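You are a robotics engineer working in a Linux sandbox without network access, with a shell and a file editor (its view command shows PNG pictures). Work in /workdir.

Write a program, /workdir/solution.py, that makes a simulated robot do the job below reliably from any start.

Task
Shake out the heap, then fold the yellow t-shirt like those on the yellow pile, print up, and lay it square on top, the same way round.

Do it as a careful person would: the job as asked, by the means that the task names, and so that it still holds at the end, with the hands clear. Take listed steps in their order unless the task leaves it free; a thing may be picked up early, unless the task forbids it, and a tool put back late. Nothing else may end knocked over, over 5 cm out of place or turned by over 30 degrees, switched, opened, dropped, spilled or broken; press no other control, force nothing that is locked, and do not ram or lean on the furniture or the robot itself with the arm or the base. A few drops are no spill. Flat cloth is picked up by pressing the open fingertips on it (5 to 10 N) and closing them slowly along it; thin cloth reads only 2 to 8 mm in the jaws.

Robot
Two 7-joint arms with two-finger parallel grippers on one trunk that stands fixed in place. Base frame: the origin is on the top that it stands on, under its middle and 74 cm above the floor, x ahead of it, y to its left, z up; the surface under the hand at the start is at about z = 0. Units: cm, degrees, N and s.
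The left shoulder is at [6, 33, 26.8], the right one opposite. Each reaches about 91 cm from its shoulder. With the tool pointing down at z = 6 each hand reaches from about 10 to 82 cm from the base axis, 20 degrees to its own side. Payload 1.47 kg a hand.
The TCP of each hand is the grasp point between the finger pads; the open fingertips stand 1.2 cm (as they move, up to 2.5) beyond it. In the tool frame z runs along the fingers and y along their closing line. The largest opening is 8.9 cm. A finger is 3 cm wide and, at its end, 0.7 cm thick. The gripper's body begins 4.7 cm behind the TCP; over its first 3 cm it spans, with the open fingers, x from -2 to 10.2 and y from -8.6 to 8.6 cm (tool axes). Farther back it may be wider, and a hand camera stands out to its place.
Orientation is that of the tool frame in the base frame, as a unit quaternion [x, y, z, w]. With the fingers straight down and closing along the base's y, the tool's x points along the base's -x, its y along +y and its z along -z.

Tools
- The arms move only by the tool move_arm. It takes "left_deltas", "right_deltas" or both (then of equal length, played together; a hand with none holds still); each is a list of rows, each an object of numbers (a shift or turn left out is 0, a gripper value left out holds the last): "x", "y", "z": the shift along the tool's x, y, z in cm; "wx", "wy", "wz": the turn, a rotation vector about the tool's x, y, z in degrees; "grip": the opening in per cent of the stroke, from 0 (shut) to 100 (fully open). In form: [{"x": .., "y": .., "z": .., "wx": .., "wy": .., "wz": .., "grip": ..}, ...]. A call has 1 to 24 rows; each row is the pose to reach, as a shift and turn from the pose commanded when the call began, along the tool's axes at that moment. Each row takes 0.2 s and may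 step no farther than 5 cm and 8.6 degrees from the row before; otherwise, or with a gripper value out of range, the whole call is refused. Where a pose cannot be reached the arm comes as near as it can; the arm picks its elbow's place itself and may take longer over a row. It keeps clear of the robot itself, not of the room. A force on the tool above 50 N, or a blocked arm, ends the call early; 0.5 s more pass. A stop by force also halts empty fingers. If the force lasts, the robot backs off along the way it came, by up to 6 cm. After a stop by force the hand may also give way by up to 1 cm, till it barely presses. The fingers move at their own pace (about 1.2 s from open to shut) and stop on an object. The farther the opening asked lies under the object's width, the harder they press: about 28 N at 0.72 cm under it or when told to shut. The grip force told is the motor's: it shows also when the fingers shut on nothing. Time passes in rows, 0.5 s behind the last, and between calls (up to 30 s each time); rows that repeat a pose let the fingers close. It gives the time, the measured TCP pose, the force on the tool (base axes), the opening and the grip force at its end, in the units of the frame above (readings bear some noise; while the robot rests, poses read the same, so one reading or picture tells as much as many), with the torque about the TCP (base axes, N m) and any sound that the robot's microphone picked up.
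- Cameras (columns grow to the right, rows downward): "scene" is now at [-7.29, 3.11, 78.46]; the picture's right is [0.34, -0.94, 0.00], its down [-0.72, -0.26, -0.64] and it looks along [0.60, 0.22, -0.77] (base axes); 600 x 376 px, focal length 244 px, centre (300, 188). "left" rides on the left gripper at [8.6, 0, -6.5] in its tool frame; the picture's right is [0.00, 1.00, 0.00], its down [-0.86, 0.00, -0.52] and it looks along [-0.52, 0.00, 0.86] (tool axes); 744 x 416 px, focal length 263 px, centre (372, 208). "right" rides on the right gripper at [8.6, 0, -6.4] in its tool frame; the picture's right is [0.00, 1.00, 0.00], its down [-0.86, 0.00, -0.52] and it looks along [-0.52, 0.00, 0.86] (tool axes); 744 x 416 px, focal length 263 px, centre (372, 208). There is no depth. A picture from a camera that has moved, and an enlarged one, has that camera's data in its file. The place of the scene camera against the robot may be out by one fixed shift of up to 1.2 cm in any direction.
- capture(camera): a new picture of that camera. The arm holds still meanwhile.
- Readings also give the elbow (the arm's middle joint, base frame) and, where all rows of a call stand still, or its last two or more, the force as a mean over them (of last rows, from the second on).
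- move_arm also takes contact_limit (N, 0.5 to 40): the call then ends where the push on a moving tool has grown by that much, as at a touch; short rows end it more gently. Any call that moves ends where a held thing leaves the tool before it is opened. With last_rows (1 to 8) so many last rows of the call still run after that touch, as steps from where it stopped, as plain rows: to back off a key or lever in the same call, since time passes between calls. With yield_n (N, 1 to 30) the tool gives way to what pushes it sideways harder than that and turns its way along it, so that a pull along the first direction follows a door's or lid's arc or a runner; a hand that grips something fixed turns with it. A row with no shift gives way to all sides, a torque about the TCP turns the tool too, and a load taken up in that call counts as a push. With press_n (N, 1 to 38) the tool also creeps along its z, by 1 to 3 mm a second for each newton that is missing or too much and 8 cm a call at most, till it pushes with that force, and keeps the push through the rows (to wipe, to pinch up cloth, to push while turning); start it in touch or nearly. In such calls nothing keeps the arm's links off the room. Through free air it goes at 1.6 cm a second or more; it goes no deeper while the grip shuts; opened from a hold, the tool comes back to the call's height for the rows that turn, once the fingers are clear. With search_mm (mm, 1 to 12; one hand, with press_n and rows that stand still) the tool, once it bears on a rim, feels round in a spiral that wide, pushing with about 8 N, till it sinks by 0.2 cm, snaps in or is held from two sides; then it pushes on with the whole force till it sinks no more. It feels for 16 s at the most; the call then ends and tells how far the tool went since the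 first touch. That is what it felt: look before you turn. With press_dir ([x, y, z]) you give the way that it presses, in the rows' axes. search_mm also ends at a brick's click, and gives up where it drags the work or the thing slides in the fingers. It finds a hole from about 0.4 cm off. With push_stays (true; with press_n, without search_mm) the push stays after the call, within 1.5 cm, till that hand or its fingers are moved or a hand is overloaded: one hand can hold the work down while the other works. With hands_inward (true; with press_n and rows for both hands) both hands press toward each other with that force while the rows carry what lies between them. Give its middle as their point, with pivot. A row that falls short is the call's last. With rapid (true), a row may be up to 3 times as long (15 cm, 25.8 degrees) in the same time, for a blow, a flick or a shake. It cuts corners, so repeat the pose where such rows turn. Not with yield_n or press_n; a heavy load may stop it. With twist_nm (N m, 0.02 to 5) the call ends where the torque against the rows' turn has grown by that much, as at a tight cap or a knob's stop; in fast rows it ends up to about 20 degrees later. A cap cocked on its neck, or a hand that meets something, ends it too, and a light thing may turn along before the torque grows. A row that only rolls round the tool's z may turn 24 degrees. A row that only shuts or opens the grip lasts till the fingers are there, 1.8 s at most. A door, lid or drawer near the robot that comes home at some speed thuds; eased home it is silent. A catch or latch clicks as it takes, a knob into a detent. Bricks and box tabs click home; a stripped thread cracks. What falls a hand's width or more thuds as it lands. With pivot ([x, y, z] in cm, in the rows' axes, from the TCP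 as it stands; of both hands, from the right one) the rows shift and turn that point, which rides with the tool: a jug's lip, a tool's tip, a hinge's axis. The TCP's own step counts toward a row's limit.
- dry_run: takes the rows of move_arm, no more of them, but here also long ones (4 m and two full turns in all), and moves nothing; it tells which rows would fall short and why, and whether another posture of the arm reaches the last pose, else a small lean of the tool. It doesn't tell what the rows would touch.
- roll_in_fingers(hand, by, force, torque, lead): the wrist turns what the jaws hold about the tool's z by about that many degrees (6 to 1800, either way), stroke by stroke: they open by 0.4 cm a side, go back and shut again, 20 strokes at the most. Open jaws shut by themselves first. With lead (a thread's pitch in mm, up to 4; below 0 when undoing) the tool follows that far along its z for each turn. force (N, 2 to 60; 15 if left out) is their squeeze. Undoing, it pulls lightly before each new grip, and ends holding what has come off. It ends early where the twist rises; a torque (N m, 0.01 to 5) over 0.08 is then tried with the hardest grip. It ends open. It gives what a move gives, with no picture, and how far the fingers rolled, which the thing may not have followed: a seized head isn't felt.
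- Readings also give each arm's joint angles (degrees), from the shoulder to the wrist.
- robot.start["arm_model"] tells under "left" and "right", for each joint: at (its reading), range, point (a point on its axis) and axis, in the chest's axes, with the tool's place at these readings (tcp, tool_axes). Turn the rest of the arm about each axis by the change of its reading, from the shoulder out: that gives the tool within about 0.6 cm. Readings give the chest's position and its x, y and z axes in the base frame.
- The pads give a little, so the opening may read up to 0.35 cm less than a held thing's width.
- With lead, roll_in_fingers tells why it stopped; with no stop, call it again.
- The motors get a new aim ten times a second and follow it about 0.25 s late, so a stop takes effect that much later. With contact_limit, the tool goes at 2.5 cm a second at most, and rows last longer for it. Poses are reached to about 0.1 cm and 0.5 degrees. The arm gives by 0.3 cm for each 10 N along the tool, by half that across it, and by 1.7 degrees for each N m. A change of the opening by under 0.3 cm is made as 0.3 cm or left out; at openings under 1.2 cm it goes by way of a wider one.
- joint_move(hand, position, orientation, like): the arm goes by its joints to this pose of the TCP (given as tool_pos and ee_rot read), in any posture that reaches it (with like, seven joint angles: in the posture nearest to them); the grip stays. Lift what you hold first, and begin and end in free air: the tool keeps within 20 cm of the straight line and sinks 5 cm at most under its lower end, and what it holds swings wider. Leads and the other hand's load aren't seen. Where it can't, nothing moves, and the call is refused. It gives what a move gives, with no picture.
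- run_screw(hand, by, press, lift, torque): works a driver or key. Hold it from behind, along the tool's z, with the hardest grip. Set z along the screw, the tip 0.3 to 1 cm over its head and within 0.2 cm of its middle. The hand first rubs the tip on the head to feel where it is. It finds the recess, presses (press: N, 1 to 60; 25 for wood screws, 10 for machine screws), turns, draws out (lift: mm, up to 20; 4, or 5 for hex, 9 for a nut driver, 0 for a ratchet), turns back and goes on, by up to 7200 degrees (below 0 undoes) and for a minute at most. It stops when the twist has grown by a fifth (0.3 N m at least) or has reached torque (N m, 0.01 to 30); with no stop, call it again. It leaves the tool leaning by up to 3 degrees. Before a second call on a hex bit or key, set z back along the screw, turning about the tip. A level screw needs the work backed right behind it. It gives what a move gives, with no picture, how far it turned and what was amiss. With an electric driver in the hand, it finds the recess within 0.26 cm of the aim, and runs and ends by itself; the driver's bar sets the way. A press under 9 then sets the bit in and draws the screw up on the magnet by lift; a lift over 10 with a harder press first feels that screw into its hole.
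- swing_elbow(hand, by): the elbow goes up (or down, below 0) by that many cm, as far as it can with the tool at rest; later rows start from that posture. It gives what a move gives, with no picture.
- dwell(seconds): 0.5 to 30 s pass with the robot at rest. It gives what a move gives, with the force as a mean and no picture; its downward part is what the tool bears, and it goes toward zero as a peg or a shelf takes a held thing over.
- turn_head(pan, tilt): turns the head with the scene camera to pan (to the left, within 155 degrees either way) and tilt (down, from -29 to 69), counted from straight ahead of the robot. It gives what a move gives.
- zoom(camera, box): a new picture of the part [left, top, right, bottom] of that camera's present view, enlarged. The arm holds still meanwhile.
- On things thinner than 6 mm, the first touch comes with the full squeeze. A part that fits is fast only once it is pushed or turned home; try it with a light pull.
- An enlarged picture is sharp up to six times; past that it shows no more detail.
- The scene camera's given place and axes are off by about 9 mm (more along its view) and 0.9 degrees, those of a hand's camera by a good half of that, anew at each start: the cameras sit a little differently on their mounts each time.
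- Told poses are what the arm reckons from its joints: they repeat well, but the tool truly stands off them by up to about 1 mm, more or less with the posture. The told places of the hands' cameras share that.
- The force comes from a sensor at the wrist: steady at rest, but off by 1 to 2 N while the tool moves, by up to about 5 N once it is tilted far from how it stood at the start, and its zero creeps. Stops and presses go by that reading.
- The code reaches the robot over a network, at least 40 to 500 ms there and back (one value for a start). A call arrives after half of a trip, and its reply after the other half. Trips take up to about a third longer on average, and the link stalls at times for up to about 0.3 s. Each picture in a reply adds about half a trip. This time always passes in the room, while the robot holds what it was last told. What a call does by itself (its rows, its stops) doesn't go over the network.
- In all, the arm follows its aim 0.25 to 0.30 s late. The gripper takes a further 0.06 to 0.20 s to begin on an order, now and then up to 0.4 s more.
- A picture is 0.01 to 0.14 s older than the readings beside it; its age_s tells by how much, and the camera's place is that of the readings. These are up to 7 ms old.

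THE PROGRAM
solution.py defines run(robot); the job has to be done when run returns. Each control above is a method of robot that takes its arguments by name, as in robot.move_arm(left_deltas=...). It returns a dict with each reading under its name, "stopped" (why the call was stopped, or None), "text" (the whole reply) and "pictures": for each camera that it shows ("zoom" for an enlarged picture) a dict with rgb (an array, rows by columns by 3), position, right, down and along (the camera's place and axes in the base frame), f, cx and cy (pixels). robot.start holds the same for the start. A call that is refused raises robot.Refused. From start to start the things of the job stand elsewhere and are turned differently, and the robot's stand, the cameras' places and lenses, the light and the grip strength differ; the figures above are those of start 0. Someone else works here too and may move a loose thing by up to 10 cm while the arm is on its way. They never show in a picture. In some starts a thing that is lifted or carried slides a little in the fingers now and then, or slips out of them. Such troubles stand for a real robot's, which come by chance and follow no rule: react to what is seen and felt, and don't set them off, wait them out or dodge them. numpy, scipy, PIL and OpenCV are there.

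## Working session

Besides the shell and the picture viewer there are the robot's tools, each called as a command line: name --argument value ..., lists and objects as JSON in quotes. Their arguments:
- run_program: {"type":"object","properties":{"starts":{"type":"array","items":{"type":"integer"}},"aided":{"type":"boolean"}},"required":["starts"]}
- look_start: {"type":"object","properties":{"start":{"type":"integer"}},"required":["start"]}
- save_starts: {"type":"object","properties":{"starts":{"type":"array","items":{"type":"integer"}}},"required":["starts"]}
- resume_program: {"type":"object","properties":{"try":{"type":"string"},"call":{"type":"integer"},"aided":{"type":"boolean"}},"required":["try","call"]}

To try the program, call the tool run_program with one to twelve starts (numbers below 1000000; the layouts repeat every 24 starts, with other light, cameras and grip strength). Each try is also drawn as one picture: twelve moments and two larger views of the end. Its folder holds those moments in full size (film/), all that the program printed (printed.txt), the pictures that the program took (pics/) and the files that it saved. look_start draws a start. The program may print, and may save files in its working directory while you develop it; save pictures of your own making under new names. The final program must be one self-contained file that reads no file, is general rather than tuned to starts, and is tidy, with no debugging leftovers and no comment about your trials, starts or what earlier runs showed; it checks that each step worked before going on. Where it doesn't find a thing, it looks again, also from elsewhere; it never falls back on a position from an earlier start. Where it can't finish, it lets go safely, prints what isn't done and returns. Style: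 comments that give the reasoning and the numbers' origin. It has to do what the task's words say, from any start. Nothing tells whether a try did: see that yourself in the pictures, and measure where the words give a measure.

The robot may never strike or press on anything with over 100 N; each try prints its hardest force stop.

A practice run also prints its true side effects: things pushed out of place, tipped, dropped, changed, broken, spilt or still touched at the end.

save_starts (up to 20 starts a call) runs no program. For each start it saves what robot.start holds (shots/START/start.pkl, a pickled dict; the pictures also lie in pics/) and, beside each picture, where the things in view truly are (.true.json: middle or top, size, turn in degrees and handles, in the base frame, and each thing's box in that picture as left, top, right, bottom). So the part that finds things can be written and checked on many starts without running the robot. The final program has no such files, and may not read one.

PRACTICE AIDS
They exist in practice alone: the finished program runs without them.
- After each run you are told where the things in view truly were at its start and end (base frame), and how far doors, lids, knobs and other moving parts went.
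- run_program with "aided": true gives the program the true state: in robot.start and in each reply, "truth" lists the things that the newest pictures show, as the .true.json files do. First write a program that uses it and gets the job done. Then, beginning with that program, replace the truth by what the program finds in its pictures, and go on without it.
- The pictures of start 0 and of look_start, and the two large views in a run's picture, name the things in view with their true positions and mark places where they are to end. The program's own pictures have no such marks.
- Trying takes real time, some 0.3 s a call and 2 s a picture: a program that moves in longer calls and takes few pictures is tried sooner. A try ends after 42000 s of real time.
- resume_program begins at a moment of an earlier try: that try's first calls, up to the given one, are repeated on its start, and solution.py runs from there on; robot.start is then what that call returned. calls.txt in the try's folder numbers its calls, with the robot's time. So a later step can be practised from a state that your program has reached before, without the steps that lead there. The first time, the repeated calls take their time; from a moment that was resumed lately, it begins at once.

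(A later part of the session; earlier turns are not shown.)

```bash
cd /workdir; cat src/d_job.py
```

```text
# ---------------------------------------------------------------------- the job

PILE_TOP = 4.1
PACKET_LENGTH = 22.7


def tuck(frame, ends, way, lifts, floor, stretch=1.0):
    """Both hands' works for a fold between two points of the crease; way points to the flap."""
    half_jaw = AJAR * STROKE / 2
    tracks = []
    for end, lift in zip(ends, lifts):
        ahead, z = np.transpose([(0, 0), (-3, 4), (-lift - 2, lift), (2 - lift, lift - 2), (-1.5, floor + 1.4), (1, floor)])
        tracks.append(np.c_[end + (ahead[:, None] - half_jaw) * way, TIP + z])
    gap = tracks[1] - tracks[0]
    span = norm(gap[0]) * (1 + stretch / 40 * vec(0, 1, 1, 1, 1, 0.5))
    spread = (span - norm(gap))[:, None] / 2 * unit(gap[0])
    return [(frame.world(track), heading(way @ frame.axes), 15) for track in (tracks[0] - spread, tracks[1] + spread)]


def side_tuck(frame, side, hem=0.0, shoulder=41.6):
    ends = [vec(side * crease_x(y), y) for y in (hem + 1.8, shoulder - 1.8)]
    return tuck(frame, ends, vec(side, 0), (10.0, 14.5), 0.9)


def half_tuck(frame, sides=(-8.2, 8.2), y=LENGTH - PACKET_LENGTH, lift=LENGTH - PACKET_LENGTH):
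    return tuck(frame, [vec(x + k * 1.8, y) for k, x in zip((1, -1), sides)], vec(0, -1), (lift, lift), 1.8, 0.0)


def all_tucks(frame, sides=(1, -1)):
    return [side_tuck(frame, k) for k in sides] + [half_tuck(frame)]


# The ways to hold a packet by its fold: the tool's yaw, and how far it is tipped about the closing line.
HOLDS = np.array(list(product((90, -90), (0, 10, -10, 20, -20, 30, -30, 40, -40))), float)


def packet_ways(room, hand, fold, stops, scales):
    """For each hold, the poses that take the shut fingertips through stops (ahead of the fold,
    height, lean toward the collar). Where room is short the leans are scaled down, at a cost."""
    yaws = fold.angle + HOLDS[:, :1]
    upright = tool_axes(np.c_[np.zeros((len(HOLDS), 3)), yaws, HOLDS[:, 1:] * along(yaws[:, 0])])
    ahead, z, lean = np.transpose(stops)
    turns = np.outer(lean * np.array(scales), np.r_[fold.axes[0], 0])
    axes = Rotation.from_rotvec(turns, degrees=True).as_matrix() @ upright[:, None]
    tcp = np.tile(fold.world(np.c_[0 * z, ahead, z]), (len(scales), 1)) - TIP * axes[..., 2]
    paths = pose_of(hand, tcp.reshape(-1, 3), axes.reshape(-1, 3, 3), 0).reshape(-1, len(stops), 6)
    paths[..., 3] = np.degrees(np.unwrap(np.radians(paths[..., 3])))
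    fine = subdivide(paths, 2)
    rooms = room.clearance(hand, fine, joints_along(hand, fine)).min(-1).reshape(len(HOLDS), -1)
    worths = merit(rooms) - 8 * (1 - np.mean(scales, 1))
    best = np.arange(len(HOLDS)) * len(scales) + worths.argmax(1)
    return Plan(worths.max(1), rooms.ravel()[best], paths[best])


def lifting_ways(room, hand, fold, floor):
    bite, lean, g = Style.bite, Style.up_lean, Style.grip_lean * (floor == 0)
    depth = PACKET_LENGTH - bite
    mid = (g + lean) / 2
    stops = [(bite, floor + 0.5, g), (bite + 0.3, floor + 3, (g + mid) / 2), (bite + 1.5, floor + 6, lean), (bite + 0.2 * depth, floor + 0.55 * depth, lean),
             (bite + 0.55 * depth, floor + 0.95 * depth, lean), (bite + 0.7 * depth, PILE_TOP + depth + 4, lean)]
    return packet_ways(room, hand, fold, stops, [[1] + [k] * 5 for k in (1, 0.7, 0.4, 0)])


def laying_ways(room, hand, fold, floor):
    lean, end = Style.lean, Style.bite - 0.5
    depth, last = PACKET_LENGTH - Style.bite, min(lean, 45)
    back = end + depth + Style.overhang - 2.5 * np.sin(np.radians(lean))
    stops = [(back, PILE_TOP + depth + 4, Style.up_lean), (back, floor + depth + 3, lean), (back, floor + depth - 0.5, lean),
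             (end + 0.5 * depth - 0.5, floor + Style.low * depth - 1, lean), (end + 2.5, floor + 3.8, last), (end, floor + 1.4, last), (end - 4, floor + 3.5, last)]
    return packet_ways(room, hand, fold, stops, [np.r_[a, a, a, (a + b) / 2, b, b, b] for a, b in ((1, 1), (1, 0.6), (1, 0.2), (0.6, 0.6), (0.6, 0), (0, 0))])


def carry_plan(up, down):
    """The tool holds the packet alike at both ends, so that it hangs straight."""
    worths = np.minimum(up.worth, down.worth) + 0.3 * (up.worth + down.worth) - (HOLDS[:, 1] / 16) ** 2
    best = worths.argmax()
    return Plan(worths[best], min(up.room[best], down.room[best]), (up.paths[best], down.paths[best]))


def lay_profile(depth):
    """(ahead, z) from shaking to lying, for cloth that hangs `depth` cm from the fingertips.
    It touches down at a shallow slope, so the lowest edge trails instead of tucking under,
    and is drawn a little at the end to pull it smooth."""
    top = depth + TIP + 3
    return np.array([[depth / 2, top + 10], [depth + 3, top], [depth - 5, top - 7], [3, TIP + 2.2], [0, TIP + 0.8]])


HEM_SPAN, HEM_DEPTH = 26.5, LENGTH - 2.5  # between the hands, and hanging from them
NARROW = 30
LOAD = [(k * 6.0, depth, 4.0) for k in (1, -1) for depth in (5, 14)]


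class Layout:
    """Finds places on the table where the cloth has room and the hands can do their work."""

    CELL = 3

    def __init__(self, room, things):
        self.room = room
        self.grid = lattice(np.arange(-18, 85, self.CELL), np.arange(-60, 62, self.CELL))
        self.free = np.minimum(room.free(self.grid), norm(self.grid[..., None, :] - things).min(-1) - 4)
        self.reach = {}
        for hand, high in product(HANDS, (False, True)):
            rooms = []
            for turn in (-100, 0, 100) if high else (-120, -60, 0, 60, 120):
                poses = np.concatenate([at_height(self.grid, 46.0 if high else TIP),
                                        bearing(hand, self.grid)[..., None] + turn, 0 * self.grid], -1)
                rooms.append(room.clearance_at(hand, within_reach(hand, poses) if high else poses))
            self.reach[hand, high] = np.maximum(np.max(rooms, 0), -10)

    def value(self, layer, points):
        cells = np.moveaxis((points[..., :2] - self.grid[0, 0]) / self.CELL, -1, 0)
        return ndimage.map_coordinates(layer, cells, order=1, cval=-20)

    def places(self, cloth, tasks, angles, hands=HANDS):
        """For each angle the best frame and its room. cloth: local points that must lie on free
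        table; tasks: pairs of lists of local points, one list for each hand."""
        origins = lattice(np.arange(4, 70, 1.5), np.arange(-44, 46, 1.5)).reshape(-1, 2)
        found = []
        for angle in angles:
            turned = Frame((0, 0), angle)

            def reached(hand, points):
                return np.min([self.value(self.reach[hand, p[2] > 25], origins + p[:2]) for p in turned.world(points)], 0)

            rooms = [self.value(self.free, origins + p) for p in turned.world(cloth)]
            for first, second in tasks:
                rooms.append(np.max([np.minimum(reached(h, first), reached(OTHER[h], second)) for h in hands], 0))
            # Of places that are all roomy enough, the one with the most room all round is taken.
            rooms = np.array(rooms)
            best = np.argmax(np.minimum(rooms.min(0), ENOUGH + 2) + 0.1 * np.minimum(rooms, 12).mean(0))
            found.append((rooms[:, best].min(), Frame(origins[best], angle)))
        return found

    def flat_places(self):
        """Frames for the open shirt, with what each is worth to the folds that follow."""
        tasks = [[work[0][[0, 2, -1]] for work in fold] for fold in all_tucks(Frame((0, 0), 90))]
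        tasks.append([np.insert(lay_profile(HEM_DEPTH)[[1, -1]], 0, k * HEM_SPAN / 2, 1) for k in (1, -1)])
        found = []
        for clear, frame in self.places(PATTERN.outline[::20], tasks, np.arange(-180, 180, 15)):
            if clear > -1:
                worths = [plan_pair(self.room, fold).worth for fold in all_tucks(frame)]
                found.append((min(merit(clear), *worths) + 0.3 * np.mean(worths), frame))
        return found


class Job:
    def __init__(self, robot):
        self.first_pictures = list(robot.start["pictures"].values())
        self.room = find_room(self.first_pictures)
        self.arms = Arms(robot, self.room)
        self.head, self.offsets = None, [np.zeros(2)]
        self.pile = self.pile_hand = self.layout = self.flat_places = None
        self.done = []  # what was done to the shirt since it was last shaken out

    # ---- looking

    def picture(self, camera):
        return self.arms.call("capture", camera=camera)["pictures"][camera]

    def scene(self, pan, tilt):
        if self.head != (pan, tilt):
            self.arms.call("turn_head", pan=pan, tilt=tilt)
            self.head = pan, tilt
        return self.picture("scene")

    def look_down(self, hand, centre, z, size):
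        """The patch at a place, seen by a hand's camera from just high enough to show all of it:
        clear of the fingers the camera sees from 7 degrees one side of straight down to 42 the other."""
        height = z + size / 1.02
        views = np.array([pose(hand, centre + (0.39 * (height - z) - 8.6) * along(yaw), height - 6.5, yaw)
                          for yaw in np.arange(0, 360, 20)])
        views = np.r_[views, within_reach(hand, views)]
        worths = merit(self.room.clearance_at(hand, views)) - abs(views[:, 3] - bearing(hand, views)) / 200
        self.arms.travel({hand: views[np.argmax(worths)]})
        seen = patches(self.picture(hand), self.room, z)
        return min(seen, key=lambda patch: norm(patch.centre - centre) - patch.area / 30, default=None)

    @staticmethod
    def nearer_hand(point):
        return min(HANDS, key=lambda hand: norm(point - SHOULDER[hand][:2]))

    def measure_packet(self, hand, centre, z):
        """Looks at a folded shirt from above, again if it is not in the middle of the view."""
        for _ in range(3):
            patch = self.look_down(hand, centre, z, 38)
            if patch is None:
                break
            if not patch.cut and norm(patch.centre - centre) < 4:
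                return Packet(patch)
            centre = patch.centre
        raise Trouble("no folded shirt is seen there")

    def survey(self):
        """Finds the pile and what else lies on the table."""
        self.arms.park()
        pictures = [self.picture(hand) for hand in HANDS] + [self.scene(pan, 58) for pan in (-115, -55, 0)]
        self.room = self.arms.room = find_room(self.first_pictures + pictures)
        things = [other_things(picture, self.room) for picture in pictures]
        seen = [patch for picture in pictures for patch in patches(picture, self.room, PILE_TOP)]
        for patch in sorted(seen, key=lambda p: -p.box()[3] - min(len(p.printed()), 200) / 1000):
            hand = self.nearer_hand(patch.centre)
            try:
                pile = self.measure_packet(hand, patch.centre, PILE_TOP)
            except Trouble:
                continue
            if pile.fill > 0.9:
                things += [pile.patch.points[::23], pile.patch.outline[::6], other_things(pile.patch.picture, self.room)]
                self.pile, self.pile_hand, self.layout = pile, hand, Layout(self.room, np.concatenate(things))
                down, self.flat_places = laying_ways(self.room, hand, self.pile_fold(), PILE_TOP), []
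                for worth, frame in self.layout.flat_places():
                    up = lifting_ways(self.room, hand, Frame(frame.world((0, LENGTH - PACKET_LENGTH)), frame.angle), 0.0)
                    self.flat_places.append((worth + 0.5 * carry_plan(up, down).worth, frame))
                self.arms.park()
                return
        raise Trouble("the yellow pile was not found")

    def trued(self, picture):
        """A picture of the head's camera, shifted by what the hands' cameras found it to be off."""
        offset = np.median(self.offsets, 0)
        return dict(picture, position=picture["position"] + np.r_[offset, 0], offset=offset)

    def off_pile(self, points):
        """How far points lie outside the pile's rectangle (negative: inside)."""
        return (abs(self.pile.local(points)) - (self.pile.width / 2, self.pile.length / 2)).max(-1)

    def look(self):
        """The loose shirt as the head sees it, enlarged; None if it is nowhere beside the pile."""
        for pan, tilt in ((0, 58), (40, 58), (-40, 58), (0, 40), (-90, 62), (-140, 58), (100, 62)):
            picture = self.trued(self.scene(pan, tilt))
            loose = [p for p in patches(picture, self.room, 0.5) if p.area * np.mean(self.off_pile(p.points) > 5) > 60]
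            if loose and not loose[0].cut:
                pixels = project(picture, at_height(loose[0].outline, 0.5))
                box = np.r_[np.maximum(pixels.min(0) - 12, 0), np.minimum(pixels.max(0) + 12, picture["rgb"].shape[1::-1])]
                enlarged = self.arms.call("zoom", camera="scene", box=box.astype(int).tolist())["pictures"]["zoom"]
                return min(patches(self.trued(enlarged), self.room, 0.5) + loose[:1],
                           key=lambda p: norm(p.centre - loose[0].centre) + 3 * (p is loose[0]))
        return None

    # ---- gripping

    def take(self, patch, paths, opening=AJAR, anchored=False, floor=0.0, near=9.0, alike=False):
        """Pinches at the start of each path. From just above, each hand's camera corrects the
        place; these corrections are returned. A hand that comes up empty tries farther in."""
        arms = self.arms
        draws = {h: anchored * unit(path[1, :2] - path[0, :2]) * opening * STROKE / 2 for h, path in paths.items()}
        starts = {hand: shifted(path[0], -draws[hand]) for hand, path in paths.items()}
        arms.travel({hand: raised(start, HOVER - TIP) for hand, start in starts.items()})
        shifts = {hand: self.correction(patch, hand, start[:2], near) for hand, start in starts.items()}
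        if alike:
            shifts = dict.fromkeys(shifts, np.mean(list(shifts.values()), 0))
        empty = list(paths)
        for deeper in (0.0, 1.0, 2.0):
            grips = {h: shifted(raised(starts[h], floor), shifts[h] + deeper * patch.inward(starts[h][:2], 5.0)[0]) for h in empty}
            arms.pinch(grips, opening, {hand: np.r_[draw, 0] for hand, draw in draws.items()})
            empty = [hand for hand in empty if not arms.holds(hand)]
            if not empty:
                return shifts
            arms.let_go(empty, opening)
        raise Trouble("the cloth would not be pinched")

    def correction(self, patch, hand, point, near):
        shift, agreement = realign(patch, self.picture(hand), point, near)
        if agreement < 0.85 or abs(shift).max() > 6:
            raise Trouble("the cloth is not where it was seen")
        if "offset" in patch.picture:
            self.offsets.append(patch.picture["offset"] + shift)
        return shift

    @staticmethod
    def rim_grip(patch, point):
        """Just inside the rim, closing across it: that takes the edge and little else."""
        point = patch.outline[np.argmin(norm(patch.outline - point))]
        inward = patch.inward(point, 3.5)[0]
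        return point + 1.6 * inward, heading(inward)

    def shake(self, tops, times):
< truncated lines 280-326 >
...r tip in tips[:3]]
        plan = max(plans, key=lambda plan: min(plan.room, 1.0), default=Plan(0, -9, None))
        if plan.room < TOO_TIGHT:
            self.fetch(patch)
            return
        for count in range(3):
            hand, patch, tip = self.trail(patch, plan.paths)
            held = arms.pose(hand)
            # From corner to corner the shirt reaches 43 cm and more from under the raised hand.
            if count == 2 or (count >= heaped and norm(tip - held[:2]) > 41):
                break
            plan = self.trail_plan(patch, tip, OTHER[hand])
            need(plan.room)
            arms.let_go([hand])
            arms.park([hand])
        paths = self.spread_plan([self.rim_grip(patch, tip), (held[:2], held[3] - 90)], hand)
        self.take(patch, {OTHER[hand]: paths[OTHER[hand]]})
        self.spread(paths, 2)
        self.done = ["heap"]

    def fetch(self, patch):
        """Brings a shirt from the pile or from a corner of the table to its middle."""
        arms = self.arms
        if patch is None:
            point, floor = self.pile.origin, PILE_TOP + 1.0
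        else:
            points = patch.points[::7]
            point = points[np.argmax(np.minimum(np.minimum(-patch.outside(points), self.off_pile(points) - 2), 4)
                                     + np.minimum(self.room.free(points), 12) / 3)]
            floor = 1.0
        hand = self.nearer_hand(point)
        ways = ways_to_work(self.room, hand, at_height([point, point], vec(floor + TIP, 36)), 0, 90)
        best = np.argmax(merit(ways.rooms) - ways.costs / 4)
        need(ways.rooms[best])
        grip, top = ways.paths[best]
        arms.travel({hand: raised(grip, HOVER - TIP)})
        arms.pinch({hand: grip}, 65, {hand: np.zeros(3)})
        arms.check_hold([hand])
        self.done = []
        arms.follow({hand: top})
        self.set_down(hand)

    def set_down(self, hand):
        arms = self.arms
        spot = pose(hand, vec(34, 6 * SIDE[hand]), 36)
        arms.travel({hand: spot}, [(0, 10, 4)])
        arms.follow({hand: raised(spot, -27)}, 7)
        arms.let_go([hand])
        arms.park()

    @staticmethod
    def carry_works(grips, frame, sign, span, depth, slack):
        """Both hands' ways from their grips up to the shaking and down into a frame;
        sign tells on which side of the frame the first grip ends."""
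        (a, _), (b, _) = grips
        turn = wrap(heading(sign * frame.axes[0]) - heading(a - b))
        profile = lay_profile(depth)
        middle = ((a + b) / 2 + frame.world((0, profile[0, 0]))) / 2
        works = []
        for k, (point, closing) in zip((1, -1), grips):
            halfway = middle + k * along(heading(a - b) + turn / 2) * norm(a - b) / 2
            points = np.r_[at_height([point, point, halfway], vec(TIP, 14, 0.7 * profile[0, 1])),
                           frame.world(np.insert(profile, 0, k * sign * span / 2, 1))]
            works.append((points, closing + turn * np.r_[0, 0, 0.5, np.ones(len(profile))], slack))
        return works, turn

    def best_carry(self, candidates, holder=None):
        """candidates: (worth of the place, works, turn). Plans the likeliest few in full.
        holder is the hand that has the second grip already."""
        plans = []
        for place, works, turn in sorted(candidates, key=lambda c: abs(c[2]) / 60 - c[0])[:30]:
            if len(plans) >= 7 and max(plan.room for plan in plans) > 0:
                break
            if holder:
                holding = self.arms.pose(holder), self.arms.joints(holder)
                plan = best_together({OTHER[holder]: ways_to_work(self.room, OTHER[holder], *works[0]),
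                                      holder: ways_to_work(self.room, holder, *works[1], holding=holding)})
            else:
                plan = plan_pair(self.room, works)
            plans.append(plan._replace(worth=place + plan.worth - abs(turn) / 90))
        plan = max(plans, key=lambda plan: (plan.room > TOO_TIGHT, plan.worth), default=Plan(0, -9, None))
        need(plan.room)
        return plan.paths

    def spread_plan(self, grips, holder=None, span=None, liking=0.0):
        span, depth = span or float(np.clip(norm(grips[0][0] - grips[1][0]) + 5, 30, 50)), 33.0
        lay = [np.insert(lay_profile(depth)[[1, -1]], 0, k * span / 2, 1) for k in (1, -1)]
        regrip = [[(k * 14, depth - 5, TIP), (k * span / 2, 0, TIP)] for k in (1, -1)]
        rim = subdivide(np.array([(0, -8), (8, -8), (span / 2 + 2, 0), (span / 2, 14), (14, depth), (0, depth)]), 2)
        angles = np.r_[-45:46:15, 150:211:15]
        candidates = []
        for (clear, frame), sign in product(self.layout.places(np.r_[rim, rim * (-1, 1)], [lay, regrip], angles), (1, -1)):
            works, turn = self.carry_works(grips, frame, sign, span, depth, 60)
            if abs(turn) < 150 and clear > -2:
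                # Drawn toward the robot, the far end lies where it is best seen and reached.
                candidates.append((merit(clear) - abs(wrap(frame.angle)) / 180 + liking * sign, works, turn))
        return self.best_carry(candidates, holder)

    def spread(self, paths, shakes):
        """Lifts the shirt by both grips, draws it taut, shakes it and lays it down."""
        arms = self.arms
        outward = {hand: unit(paths[hand][3, :2] - paths[OTHER[hand]][3, :2]) for hand in HANDS}
        planned = norm(paths[LEFT][3, :2] - paths[RIGHT][3, :2])
        span = min(norm(arms.pose(LEFT)[:2] - arms.pose(RIGHT)[:2]), planned)

        def at_span(index):
            return {hand: shifted(paths[hand][index], outward[hand] * (span - planned) / 2) for hand in HANDS}

        arms.follow({hand: np.r_[paths[hand][1:3], [top]] for hand, top in at_span(3).items()}, 9)
        # The cloth gives about 1 cm a newton, and a pinch holds at least 5 N.
        while True:
            arms.check_hold(HANDS)
            pull = -np.mean([arms.reading(hand, "force")[:2] @ outward[hand] for hand in HANDS])
            if pull > 1.0 or span > planned + 6:
                break
            span += 2.5 if planned > 35 else 1.5
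            arms.follow(at_span(3))
        span -= np.clip(pull - 0.8, 0, 2.5) * planned / 60
        if shakes:
            self.shake(at_span(3), shakes)
        laying = arms.sidestep(at_span(slice(4, None)))
        arms.follow({hand: path[0] for hand, path in laying.items()}, 7)
        arms.follow({hand: path[1:] for hand, path in laying.items()})
        arms.check_hold(HANDS)
        arms.let_go(HANDS)
        arms.park()

    def by_hem(self, patch, body):
        """Lays the shirt from its hem corners into a place for folding. It is turned over if it
        lies open without showing its print; under a collar flap the print cannot be told."""
        inset, grips = NARROW * STROKE / 2 - 0.4, []
        for k in (1, -1):
            way = unit(vec(k, -1))
            corner = patch.rim_from(body, HEM_CORNER * (k, 1) - 6 * way, way)
            grips.append((body.world(corner - inset * way), heading(way @ body.axes)))
        face_down = patch.rim_from(body, vec(0, 20), vec(0, 1))[1] > 37 and len(patch.printed()) < FULL_PRINT / 3
        candidates = []
        for (worth, frame), sign in product(self.flat_places, (1, -1)):
            works, turn = self.carry_works(grips, Frame(frame.world((0, 1)), frame.angle), sign, HEM_SPAN, HEM_DEPTH, 30)
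            if abs(turn) < 150:
                candidates.append((worth + 5 * sign * (-1 if face_down else 1), works, turn))
        paths = self.best_carry(candidates)
        self.take(patch, paths, NARROW)
        self.spread(paths, 0)

    def by_sleeves(self, patch, tips, span):
        face_down = len(patch.printed()) < FULL_PRINT / 3
        paths = self.spread_plan([self.rim_grip(patch, tip) for tip in tips], span=span - 5, liking=2 if face_down else -2)
        self.take(patch, paths)
        self.spread(paths, 1)

    def by_diagonal(self, patch, corners):
        paths = self.spread_plan([self.rim_grip(patch, corner) for corner in corners])
        self.take(patch, paths)
        self.spread(paths, 2)

    def open_further(self, patch):
        """Lays the shirt down once more, from the best two corners that it shows; False if there are none."""
        done, body, shirt = self.done, find_hem(patch), Shirt(patch)
        known = shirt.misfit < 2.4
        tops = known and done[-2:] != ["sleeves"] * 2 and shirt.top_grips()
        # What the hem's corners have left crooked, though print up, lies at the hem itself.
        again = done[-1] == "hem" and tops and len(patch.printed()) > FULL_PRINT
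        if body and not again and done[-3:] != ["hem"] * 3:
            done.append("hem")
            self.by_hem(patch, body)
            return True
        if tops:
            done.append("sleeves")
            self.by_sleeves(patch, *tops)
            return True
        for k in (1, -1):
            corners = [shirt.free_corner(point) for point in (HEM_CORNER * (k, 1), SLEEVE_TIP * (-k, 1))]
            if known and all(corner is not None for corner in corners) and done[-1] != "diagonal":
                done.append("diagonal")
                self.by_diagonal(patch, corners)
                return True
        return False

    # ---- folding

    def fold_once(self, patch, works, floor, near, step=3.0):
        plan = plan_pair(self.room, works)
        need(plan.room)
        shifts = self.take(patch, plan.paths, AJAR, True, floor, near, alike=True)
        paths = {hand: shifted(path, shifts[hand]) for hand, path in plan.paths.items()}
        self.arms.follow({hand: path[1:3] for hand, path in paths.items()}, 4.0)
        self.arms.follow({hand: path[3:] for hand, path in paths.items()}, step)
        self.arms.check_hold(HANDS)
        self.arms.let_go(HANDS, NARROW)

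    def fold_side(self, shirt):
        k, patch = shirt.open_sides[0], shirt.patch
        hem, shoulder = (patch.rim_from(shirt, vec(k * crease_x(y), y), vec(0, way))[1] for y, way in ((8, -1), (34, 1)))
        self.done.append("side")
        self.fold_once(patch, side_tuck(shirt, k, hem, shoulder), 0.0, 11.0)
        self.arms.park()

    def fold_across(self, shirt):
        patch, y = shirt.patch, shirt.neck - PACKET_LENGTH
        sides = [patch.rim_from(shirt, vec(0, y), vec(k, 0))[0] for k in (-1, 1)]
        self.done.append("across")
        self.fold_once(patch, half_tuck(shirt, sides, y, y), 0.3, 26.0, Style.tuck_step)
        self.arms.park([OTHER[self.pile_hand]])
        return self.measure_packet(self.pile_hand, shirt.world((0, y + PACKET_LENGTH / 2)), 1.5)

    def respread(self, packet):
        """Hangs the packet from both ends of its fold and lays it down again, which drops pleats out."""
        sides = [packet.patch.rim_from(packet.fold, vec(0, 3), vec(k, 0))[0] for k in (-1, 1)]
        self.fold_once(packet.patch, half_tuck(packet.fold, sides, 1.0, PACKET_LENGTH - 1), 0.3, 14.0)
        self.arms.park([OTHER[self.pile_hand]])
        return self.measure_packet(self.pile_hand, packet.origin, 1.5)

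    # ---- stacking

    def pile_fold(self):
        return Frame(self.pile.world((0, -PACKET_LENGTH / 2)), self.pile.angle)

    def move_packet(self, patch, source, floor, goal, goal_floor):
        arms, hand = self.arms, self.pile_hand
        plan = carry_plan(lifting_ways(self.room, hand, source, floor), laying_ways(self.room, hand, goal, goal_floor))
        need(plan.room)
        up, down = plan.paths
        # The inner finger keeps its place on the packet while the outer one sweeps the fold in.
        closing = tool_axes(up[0])[:, 1]
        draw = closing * np.sign(closing[:2] @ source.axes[1]) * (1, 1, -1) * Style.opening * STROKE / 2
        start = up[0] - np.r_[draw, 0, 0, 0]
        arms.travel({hand: raised(start, HOVER - TIP)})
        shift = self.correction(patch, hand, source.origin, 12.0) if patch else np.zeros(2)
        arms.pinch({hand: shifted(start, shift)}, Style.opening, {hand: draw})
        arms.check_hold([hand])
        self.peek("gripped")
        arms.follow({hand: shifted(up[1:], shift)}, 3.5)
        arms.check_hold([hand])
        self.peek("lifted")
        arms.travel({hand: down[0]}, LOAD)
        arms.check_hold([hand])
        arms.follow({hand: down[:2]}, 3.5)
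        self.peek("over")
        arms.follow({hand: down[2:-1]}, Style.lay_step)
        # The lower finger stays clear of the pile as the jaws open, and is drawn out level.
        rise = 0.3 + 1.6 * abs(arms.axes(hand)[2, 1])
        back, z = np.transpose([(0.2, 0.3 * rise), (0.5, 0.7 * rise), (1, rise), (1.3, rise), (2.3, rise + 0.5), (3.5, rise + 0.7),
                                (4.7, rise + 1.2), (5, 5.5), (5, 9.5)])
        arms.play({hand: arms.pose(hand) + np.c_[np.outer(-back, goal.axes[1]), z, np.zeros((len(z), 3))]}, {hand: 36})

    def stack(self, packet):
        self.done.append("stack")
        self.move_packet(packet.patch, packet.fold, 0.0, self.pile_fold(), PILE_TOP)

    # ---- the whole

    def recover(self):
        """Sets down whatever is held, and clears the view."""
        arms = self.arms
        low = [hand for hand in HANDS if arms.pose(hand)[2] < 16]
        high = [hand for hand in HANDS if arms.holds(hand) and hand not in low]
        if low + high[1:]:
            arms.let_go(low + high[1:])
        arms.park([hand for hand in HANDS if hand not in high[:1]])
        if high:
            self.done = []
            self.set_down(high[0])

    def step(self):
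        """Looks at the shirt and does the next thing to it. True once it lies on the pile."""
        patch = self.look()
        if patch is None and "stack" not in self.done:
            raise Trouble("the shirt is not in view")
        if patch is None or self.off_pile(patch.points).min() < -5:
            self.fetch(patch)
            return False
        shirt = FaceUp(patch)
        if self.done and self.done.count("side") < 4 and self.foldable(shirt):
            if shirt.open_sides:
                self.fold_side(shirt)
                return False
            self.pile = self.measure_packet(self.pile_hand, self.pile.origin, PILE_TOP)
            self.stack(self.fold_across(shirt))
            return True
        if not 0 < len(self.done) < 8 or not self.open_further(patch):
            self.shake_out(patch)
        return False

    def foldable(self, shirt):
        return not shirt.flaw and all(plan_pair(self.room, works).room > TOO_TIGHT for works in all_tucks(shirt, shirt.open_sides))

    def work(self):
        self.survey()
        troubled = False
        for _ in range(30):
            try:
                if troubled:
                    self.recover()
                troubled = False
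                if self.step():
                    return
            except Trouble as trouble:
                print("trying again:", trouble)
                troubled = True
        raise Trouble("the shirt is not folded and on the pile")

    def peek(self, tag):
        pass
```

```bash
cd /workdir; sed -n 278,330p src/d_job.py; cat src/c_arm.py
```

```text
    def shake(self, tops, times):
        beat = vec(-11, -11, 0, 0)
        self.arms.play({h: top + np.outer(np.tile(beat, times), vec(0, 0, 1, 0, 0, 0)) for h, top in tops.items()})

    # ---- opening the heap

    def trail_plan(self, patch, tip, hand):
        """A way to lift the shirt by one tip and draw it out toward that hand's own side."""
        point, closing = self.rim_grip(patch, tip)
        idle = standing(elbow_up(OTHER[hand], self.arms.rest_pose(OTHER[hand])))
        task = [(0, 0, 12), (0, 50, 58)], [(0, 30, TIP), (0, 46, TIP)]
        cloth = list(product((-9, 0, 9), (10, 20, 30, 40, 52))) + [(0, 0)]
        plans = []
        for clear, frame in self.layout.places(cloth, [task], -90 * SIDE[hand] + vec(-20, -10, 0, 10, 20), [hand]):
            points = np.r_[at_height([point, point], vec(TIP, 16)), frame.world([(0, 36, 66), (0, 52, 57), (0, 0, 12)])]
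            # The tool turns with the arm, as a twist does no harm to cloth hanging from one tip.
            turn = bearing(hand, points) - bearing(hand, point)
            plan = best_together({hand: ways_to_work(self.room, hand, points, closing + turn, 45), OTHER[hand]: idle})
            plans.append(Plan(plan.worth + merit(clear), plan.room, {hand: plan.paths[hand]}))
        return max(plans, key=lambda plan: plan.worth)

    def trail(self, patch, paths):
        """Lifts, shakes and draws out the shirt. What hung lowest then lies farthest from the hand."""
        (hand, path), = paths.items()
        self.take(patch, paths)
        self.arms.follow({hand: path[1:3]}, 11, exact=8)
        self.shake({hand: path[2]}, 2)
        self.arms.follow({hand: path[3]}, 7, exact=8)
        self.arms.follow({hand: path[4]})
        self.arms.check_hold([hand])
        patch = self.look()
        if patch is None:
            raise Trouble("the shirt is not in view")
        return hand, patch, patch.farthest(lambda p: norm(p - path[4, :2]))

    def shake_out(self, patch):
        """Hung from any point, a shirt's lowest point is one of its corners, and hung from that,
        the corner across from it. Ends with the shirt laid down from these two."""
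        arms, heaped = self.arms, patch.area < 500
        if heaped:
            patch = self.look_down(self.nearer_hand(patch.centre), patch.centre, 1.0, 34) or patch
            arms.park([OTHER[self.nearer_hand(patch.centre)]])
            tips = sorted(patch.tips(), key=lambda tip: patch.inward(tip, 6.0)[1])
        else:
            # What hung lowest between two hands is a corner already.
            a, b = patch.ends()
            tips = sorted(patch.tips(), key=lambda tip: -abs(Frame(a, heading(b - a)).local(tip)[0]))
        plans = [self.trail_plan(patch, tip, self.nearer_hand(patch.centre if heaped else tip)) for tip in tips[:3]]
        plan = max(plans, key=lambda plan: min(plan.room, 1.0), default=Plan(0, -9, None))
        if plan.room < TOO_TIGHT:
            self.fetch(patch)
            return


# -------------------------------------------------------------------- motion

ENOUGH = 3.0    # more clearance than this earns nothing: the room is known to about 2 cm
TOO_TIGHT = -0.6  # the balls stand out of the real arm by about this much
TIP = 2.6       # height of the TCP when nearly shut fingertips touch the table
HOVER = 12.0    # from here a hand camera sees 9 cm all round the coming grip
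AJAR = 45       # per cent: 4 cm between the fingertips
STROKE = 0.089  # cm of opening for each per cent

Ways = namedtuple("Ways", "paths joints rooms costs")
Plan = namedtuple("Plan", "worth room paths")


def merit(clearance):
    return np.minimum(clearance, ENOUGH) + 4 * np.minimum(clearance - 1, 0)


def need(clearance):
    if clearance < TOO_TIGHT:
        raise Trouble("there is no room for the arms there")


def standing(joints):
    return Ways(np.zeros((1, 1, 6)), joints[None, None], vec(99), vec(0))


def foreseen(room, hand, paths, joints, load=()):
    """What paths would bring that set out from these joints. An arm that stands too tight
    already may still move, so long as that gets no worse."""
    joints = joints_along(hand, paths, joints)
    rooms = room.clearance(hand, paths, joints, load)
    lengths = norm(np.diff(paths[..., :3], axis=1)).sum(1)
    return Ways(paths, joints, rooms[:, 1:].min(-1) - np.minimum(rooms[:, 0], 0), lengths / 40)


def best_together(choices):
    """Picks one way for each hand, out of hand -> Ways, so that the arms also keep apart."""
    left, right = (Ways(*(field[np.argsort(ways.costs - merit(ways.rooms))[:20]] for field in ways))
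                   for ways in (choices[LEFT], choices[RIGHT]))
    rooms, gaps = np.minimum.outer(left.rooms, right.rooms), gaps_between(left.joints, right.joints)
    worths = merit(np.minimum(rooms, gaps)) - np.add.outer(left.costs, right.costs) + 0.1 * np.minimum(gaps - 10, 0)
    i, j = np.unravel_index(np.argmax(worths), worths.shape)
    # The robot guards its arms against each other, so a near miss there does no harm.
    return Plan(worths[i, j], min(rooms[i, j], max(gaps[i, j], gaps[i, j] / 4)), {LEFT: left.paths[i], RIGHT: right.paths[j]})


def ways_to_work(room, hand, points, closing, slack, roll=0.0, holding=None):
    """The ways to pinch at the first point and carry on through the others, with the jaws
    closing along the given headings or up to slack degrees off them. The tool may tip
    about the closing line, which keeps both fingertips on the table; roll is a further lean.
    holding is the pose and the joints of a hand that has its grip already."""
    points = np.asarray(points, float)
    yaws = np.broadcast_to(closing, len(points)) + 90.0
    yaws = yaws - 180 * np.round(np.mean(yaws - bearing(hand, points)) / 180)
    kinds = np.array(list(product((-180, 0, 180), np.arange(-slack, slack + 1, 15), (0, -10, 10, -20, 20))), float)
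    yaws = yaws + kinds[:, :1] + kinds[:, 1:2]
    winding = abs(yaws - bearing(hand, points)).max(1)
    kinds, yaws = (a[winding <= max(180, winding.min())] for a in (kinds, yaws))
    paths = np.concatenate([np.broadcast_to(points, yaws.shape + (3,)), yaws[..., None],
                            kinds[:, 2, None, None] * along(yaws) + roll], -1)
    paths[:, 1:] = within_reach(hand, paths[:, 1:])
    costs = abs(kinds[:, 1]) / 50 + (kinds[:, 2] / 14) ** 2
    start, joints = raised(paths[:, :1], HOVER - TIP), None
    if holding:
        start[:], joints = holding
        paths[:, :1] = start
        costs = costs + abs(paths[:, 1, 3] - start[:, 0, 3]) / 60
    fine = np.concatenate([start, subdivide(paths, 3), raised(paths[:, -1:], HOVER - TIP)], 1)
    joints = joints_along(hand, fine, joints)
    return Ways(paths, joints, room.clearance(hand, fine, joints).min(-1), costs)


def plan_pair(room, works):
    """Shares two works (arguments of ways_to_work) out to the hands."""
    return max((best_together({hand: ways_to_work(room, hand, *work) for hand, work in zip(order, works)})
                for order in (HANDS, HANDS[::-1])), key=lambda plan: plan.worth)


def leans_between(start, goal, t, yaws):
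    """Leans that blend from one pose's to another's while they turn with the tool."""
    first, last = (complex(*p[4:]) * np.exp(1j * np.radians(yaws - p[3])) for p in (start, goal))
    blend = first + t * (last - first)
    return np.stack([blend.real, blend.imag], -1)


def paths_between(hand, start, goal):
    """Paths through free air: straight or round the shoulder, level or over a rise."""
    t = np.linspace(0, 1, 17)[:, None]
    swell = np.minimum(1, 4 * np.minimum(t, 1 - t))[:, 0]
    straight = start + t * (goal - start)
    straight[:, 4:] = leans_between(start, goal, t[:, 0], straight[:, 3])
    ends, centre = np.array([start, goal]), SHOULDER[hand][:2]
    angles = np.interp(t[:, 0], (0, 1), bearing(hand, ends))
    radii = np.interp(t[:, 0], (0, 1), norm(ends[:, :2] - centre))
    paths = []
    rounds = [(None, 0), (0, 0), (15, -15), (17, -12), (19, -8), (20, 0), (22, 0), (24, 0), (28, 0), (36, 0)]
    for (radius, lean), level in product(rounds, (None, min(start[2], goal[2]), 22, 32, 42, 50)):
        path = straight.copy()
        if radius is not None:
            path[:, :2] = centre + along(angles) * (radii + swell * (radius - radii) * (radius > 0))[:, None]
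            path[:, 4:] += along(angles) * (lean * swell)[:, None]
        if level is not None:
            path[:, 2] += swell * (max(level, min(start[2], goal[2])) - path[:, 2])
        paths.append(path)
    paths = np.array(paths)
    paths[:, 1:-1] = within_reach(hand, paths[:, 1:-1])
    return paths


def paths_round(hand, start, goal):
    """Paths that draw in, swing round the shoulder with the hand flat to it, and go out again.
    So hand and load fit between the arm's own base and the mast, which are 25 cm apart.
    Higher than the base there is room for other turns of the hand."""
    ends, centre = np.array([start, goal]), SHOULDER[hand][:2]
    angles = bearing(hand, ends)
    polar = np.c_[angles, norm(ends[:, :2] - centre), ends[:, 2], ends[:, 3] - angles, (0, 1), (1, 1)]
    stops = []
    flat = product((16.5, 19, 22), (0, 32, 44), (90, -90), (0.05, 0.3), (0, 1))
    high = product((16.5, 20, 25), (52,), (-140, -40, 0, 40, 140), (0.05, 0.3), (1,))
    for radius, level, side, early, leaning in (*flat, *high):
        swing = polar + np.outer((early, -early), polar[1] - polar[0])
        swing[:, [1, 2, 3, 5]] = radius, max(level, ends[:, 2].min()), side, leaning
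        stops.append([polar[0], swing[0], swing.mean(0), swing[1], polar[1]])
    angle, radius, z, yaw, t, leaning = np.moveaxis(subdivide(np.array(stops), 4), -1, 0)
    paths = np.dstack([centre + along(angle) * radius[..., None], z, angle + yaw,
                       leans_between(start, goal, t, angle + yaw) * leaning[..., None]])
    paths[:, 1:-1] = within_reach(hand, paths[:, 1:-1])
    return paths


def joint_way(room, hand, start, goal, other, load=()):
    """A way from some joints to a pose, past the other arm, in legs over each of which the joints
    turn evenly. Gives its room and its stops. The stock ways keep the elbow up; where they are
    tight, their stops are moved at random, round by round, and the best are kept."""
    other = balls_of(OTHER[hand], other)

    def judge(stops):
        joints = subdivide(np.insert(stops, 0, start, 1), 5)
        tcp, upward = tcp_of(hand, joints), links(hand, joints)[1][..., 6, 2, :]
        apart = (cdist(balls_of(hand, joints).reshape(-1, 3), other) - RADII).min(1).reshape(tcp.shape[:2] + (-1,)) - RADII
        rooms = np.minimum(room.clearance(hand, tcp, joints, load), apart.min(-1))
        rooms = rooms[:, 1:] - np.minimum(rooms[:, :1], 0)
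        # joint_move lets the tool stray by 20 cm from the straight line and sink by 5 cm.
        lowest = np.minimum(tcp[:, :-1:5, 2], tcp[:, 5::5, 2]).repeat(5, 1)
        lowest = np.maximum(lowest, min(tcp[0, 0, 2], goal[2]))
        rooms = np.min([rooms, 17 - norm(tcp - subdivide(tcp[:, ::5], 5))[:, 1:], 2 * (3.5 + tcp[:, 1:, 2] - lowest)], 0)
        turning = abs(np.diff(joints[:, ::5], axis=1)).max(2)
        # A load should keep hanging the same way from the jaws.
        tilted = norm(upward - np.linspace(upward[0, 0], upward[0, -1], upward.shape[1])) ** 2
        costs = turning.sum(1) / 200 + (turning > 0).sum(1) / 3 + len(load) * (tilted.max(1) + tilted.mean(1))
        return rooms.min(1), merit(rooms.min(1)) + merit(rooms).mean(1) - costs

    here, last = poses_of(hand, start), elbow_up(hand, goal)
    postures = elbow_up(hand, np.r_[paths_between(hand, here, goal), paths_round(hand, here, goal)][:, [4, 5, 8, 11, 12, 16]])
    stops = np.concatenate([postures[:1, [5] * 4], *(postures[:, k] for k in ([2, 5, 5, 5], [1, 3, 5, 5], [0, 2, 4, 5]))])
    rooms, worths = judge(stops)
    if load or rooms[worths.argmax()] < min(ENOUGH, room.clearance(hand, goal, last, load) - 0.3):
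        random = np.random.default_rng(0)
        for spread in np.geomspace(9, 1.5, 24):
            best = stops[np.argsort(-worths)[:8]]
            moved = np.repeat(best, 15, 0)
            moved[:, :3] += spread * random.normal(size=(len(moved), 3, 7)) * (random.random((len(moved), 3, 1)) < 0.5)
            stops = np.r_[best, moved]
            rooms, worths = judge(stops)
    stops = stops[worths.argmax()]
    return rooms[worths.argmax()], stops[norm(np.diff(stops, axis=0, prepend=np.inf)) > 0]


class Arms:
    """Moves the arms and keeps the newest readings."""

    def __init__(self, robot, room):
        self.robot, self.room, self.last = robot, room, robot.start

    def call(self, control, **arguments):
        try:
            reply = getattr(self.robot, control)(**arguments)
        except self.robot.Refused as refusal:
            raise Trouble(f"{control} was refused: {refusal}") from None
        if "left_tool_pos" in reply:
            self.last = reply
        return reply

    def reading(self, hand, name):
        return np.array(self.last[f"{hand}_{name}"], float)

    def axes(self, hand):
        return Rotation.from_quat(self.reading(hand, "ee_rot")).as_matrix()

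    def pose(self, hand):
        return pose_of(hand, self.reading(hand, "tool_pos"), self.axes(hand), self.joints(hand)[6])

    def joints(self, hand):
        return self.reading(hand, "joint angles") * JOINT_SENSE[hand]

    def holds(self, hand):
        """Empty jaws read 0; two layers of this cloth read 0.2 cm and more."""
        return 0.1 < self.reading(hand, "gripper_width") < 2.2

    def play(self, tracks, grips=None, **options):
        """Runs hand -> poses, one a row. grips: hand -> an opening, or one for each row."""
        count = len(next(iter(tracks.values())))
        for first in range(0, count, 24):
            arguments, fast = dict(options), False
            for hand, track in tracks.items():
                part, axes = track[first:first + 24], self.axes(hand)
                turns = Rotation.from_matrix(axes.T @ tool_axes(part))
                rows = np.c_[(part[:, :3] - self.reading(hand, "tool_pos")) @ axes, turns.as_rotvec(degrees=True)]
                steps = np.diff(rows, axis=0, prepend=0)
                fast = fast or norm(steps[:, :3]).max() > 4.7 or norm(steps[:, 3:]).max() > 8.2
                rows = [dict(zip(("x", "y", "z", "wx", "wy", "wz"), row.tolist())) for row in rows]
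                if grips and hand in grips:
                    for row, grip in zip(rows, np.broadcast_to(np.array(grips[hand], float), count)[first:]):
                        if not np.isnan(grip):
                            row["grip"] = float(grip)
                arguments[hand + "_deltas"] = rows
            if fast:
                arguments["rapid"] = True
            self.check_stop(self.call("move_arm", **arguments))

    def check_stop(self, reply):
        """Any stop but for a slip means that something stands nearer than it was seen."""
        if reply["stopped"]:
            if "left the tool" not in reply["stopped"]:
                self.room.doubt = min(self.room.doubt + 1, 3)
            raise Trouble(f"a move was stopped: {reply['stopped']}")

    def paced(self, paths, step, turn=None):
        """Rows along hand -> path, evenly spaced by at most step cm and turn degrees."""
        turn = turn or (7.5 if step < 4.7 else 22.0)
        fine, effort = {}, 1e-6
        for hand, path in paths.items():
            fine[hand] = subdivide(np.vstack([self.pose(hand), path]), 6)
            turns = Rotation.from_matrix(tool_axes(fine[hand]))
            effort = np.max(np.broadcast_arrays(effort, norm(np.diff(fine[hand][:, :3], axis=0)) / step,
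                                                np.degrees((turns[:-1].inv() * turns[1:]).magnitude()) / turn), 0)
        spent = np.r_[0, np.cumsum(effort)]
        marks = np.linspace(0, spent[-1], int(np.ceil(spent[-1])) + 1)[1:]
        return {hand: np.stack([np.interp(marks, spent, c) for c in path.T], -1) for hand, path in fine.items()}

    def foresee(self, hand, paths, load=()):
        return foreseen(self.room, hand, paths, self.joints(hand), load)

    def follow(self, paths, step=4.5, turn=None, grips=None, exact=2.0):
        tracks = self.paced(paths, step, turn)
        for hand, track in tracks.items():
            path = subdivide(np.vstack([self.pose(hand), track]), 2)[None]
            if self.foresee(hand, path).rooms[0] < TOO_TIGHT:
                self.raise_elbow(hand, 1)
                need(self.foresee(hand, path).rooms[0] + 0.5)
        self.play(tracks, grips)
        for hand, track in tracks.items():
            if norm(self.pose(hand)[:3] - track[-1, :3]) > exact:
                raise Trouble(f"the {hand} arm fell short")

    def sidestep(self, paths):
        """The paths, shifted all alike by up to 6 cm if that makes room."""
        shifts = np.array([np.r_[x, y, np.zeros(4)] for x, y in product((0, -2, 2, -4, 4, -6, 6), repeat=2)])
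        tries = {hand: within_reach(hand, path + shifts[:, None]) for hand, path in paths.items()}
        rooms = [self.foresee(hand, subdivide(np.insert(ways, 0, self.pose(hand), 1), 3)).rooms for hand, ways in tries.items()]
        best = np.argmax(merit(np.min(rooms, 0) + 1) - norm(shifts) / 3)
        return {hand: ways[best] for hand, ways in tries.items()}

    def raise_elbow(self, hand, slack):
        lack = links(hand, elbow_up(hand, self.pose(hand)))[0][3, 2] - self.reading(hand, "elbow")[2]
        if lack > slack:
            self.check_stop(self.call("swing_elbow", hand=hand, by=float(lack)))

    def as_they_stand(self):
        return {hand: standing(self.joints(hand)) for hand in HANDS}

    def row_plan(self, goals, load):
        """Rows for all hands at once. They serve only where no elbow wanders sideways."""
        choices = self.as_they_stand()
        for hand, goal in goals.items():
            ways, posture = self.foresee(hand, paths_between(hand, self.pose(hand), goal), load), elbow_up(hand, goal)
            wander = norm(links(hand, ways.joints[:, -1])[0][:, 3] - links(hand, posture)[0][3])
            wound = abs(ways.joints[:, -1] - posture).max(-1)
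            choices[hand] = ways._replace(rooms=np.where((wander < 10) & (wound < 50), ways.rooms, -9))
        return best_together(choices)

    def joint_plan(self, goals, load):
        """Joint moves for one hand after the other: their room, and their (hand, joints) stops."""
        plans = []
        for order in permutations(goals):
            now, rooms, moves = {hand: self.joints(hand) for hand in HANDS}, [], []
            for hand in order:
                clear, stops = joint_way(self.room, hand, now[hand], goals[hand], now[OTHER[hand]], load)
                now[hand] = stops[-1]
                rooms.append(clear)
                moves += [(hand, stop) for stop in stops]
            plans.append((min(rooms), moves))
            if min(rooms) >= ENOUGH:
                break
        return max(plans, key=lambda plan: plan[0])

    def joint_move(self, hand, joints):
        """Where the robot finds no way by its joints, the tool takes the same way in rows."""
        path = poses_of(hand, np.linspace(self.joints(hand), joints, 7)[1:])
        try:
            reply = self.call("joint_move", hand=hand, position=path[-1, :3].tolist(),
                              orientation=Rotation.from_matrix(tool_axes(path[-1])).as_quat().tolist(),
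                              like=(joints * JOINT_SENSE[hand]).tolist())
        except Trouble:
            self.follow({hand: path}, 4.0, 12.0)
            self.raise_elbow(hand, 6)
        else:
            self.check_stop(reply)

    def travel(self, goals, load=()):
        """Takes one hand or both through free air to their goals, ending with the elbows up, as
        all plans count on that: in rows, or by the joints where that leaves more room."""
        rows = self.row_plan(goals, load)
        clear, moves = self.joint_plan(goals, load) if rows.room < ENOUGH else (-99, [])
        need(max(rows.room, clear))
        if rows.room >= max(min(clear - 0.5, ENOUGH), TOO_TIGHT):
            # Fast rows cut corners, so they need room, and they would swing a load.
            step, turn = (4.0, 12.0) if load else (float(np.clip(3 * rows.room, 4.5, 10)), 20.0)
            self.follow({hand: rows.paths[hand][1:] for hand in goals}, step, turn)
        else:
            for move in moves:
                self.joint_move(*move)

    def rest_pose(self, hand):
        """Ahead of its shoulder and high, the arm hides nothing of the table's middle."""
        spots = np.array([pose(hand, SHOULDER[hand][:2] + 23 * along(-SIDE[hand] * a), 32) for a in (0, 10, 20, 30)])
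        return spots[np.argmax(np.minimum(self.room.clearance_at(hand, spots), ENOUGH + 1))]

    def park(self, hands=HANDS):
        goals = {hand: self.rest_pose(hand) for hand in hands}
        goals = {hand: goal for hand, goal in goals.items() if norm(goal[:3] - self.pose(hand)[:3]) > 1}
        if goals:
            self.travel(goals)

    def pinch(self, grips, opening, draws):
        """Sets the open fingertips on the cloth at hand -> pose, presses with 7 N and shuts them.
        Meanwhile each hand slides by its draw, which can keep one finger in its place."""
        self.follow({h: [raised(p, 3.5), raised(p, 0.7)] for h, p in grips.items()}, 2.5, grips=dict.fromkeys(grips, opening))
        press, rows = {"press_n": 7}, {}
        if len(grips) == 1:
            press["press_dir"] = (-UP @ self.axes(*grips)).tolist()
        for _ in range(3):
            self.call("move_arm", **press, **{hand + "_deltas": [{}] * 3 for hand in grips})
            if all(self.reading(hand, "force")[2] > 3 for hand in grips):
                break
        for hand in grips:
            x, y, z = (draws[hand] @ self.axes(hand)).tolist()
            rows[hand + "_deltas"] = [{"x": x * t, "y": y * t, "z": z * t, "grip": opening * (1.0 - shut)}
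                                      for t, shut in ((0.15, 0.25), (0.4, 0.5), (0.65, 0.75), (0.9, 1), (1, 1), (1, 1))]
        self.call("move_arm", **press, **rows)

    def check_hold(self, hands):
        for hand in hands:
            if not self.holds(hand):
                raise Trouble(f"the {hand} hand holds no cloth")

    def let_go(self, hands, opening=AJAR):
        """Opens where the hands are, then draws those that are low straight up out of the cloth."""
        rise = np.outer(vec(0.1, 0.2, 0.3, 0.5, 2.0, 5.0, 9.0), vec(0, 0, 1, 0, 0, 0))
        self.play({h: self.pose(h) + rise * (self.pose(h)[2] < 20) for h in hands}, dict.fromkeys(hands, opening))
```

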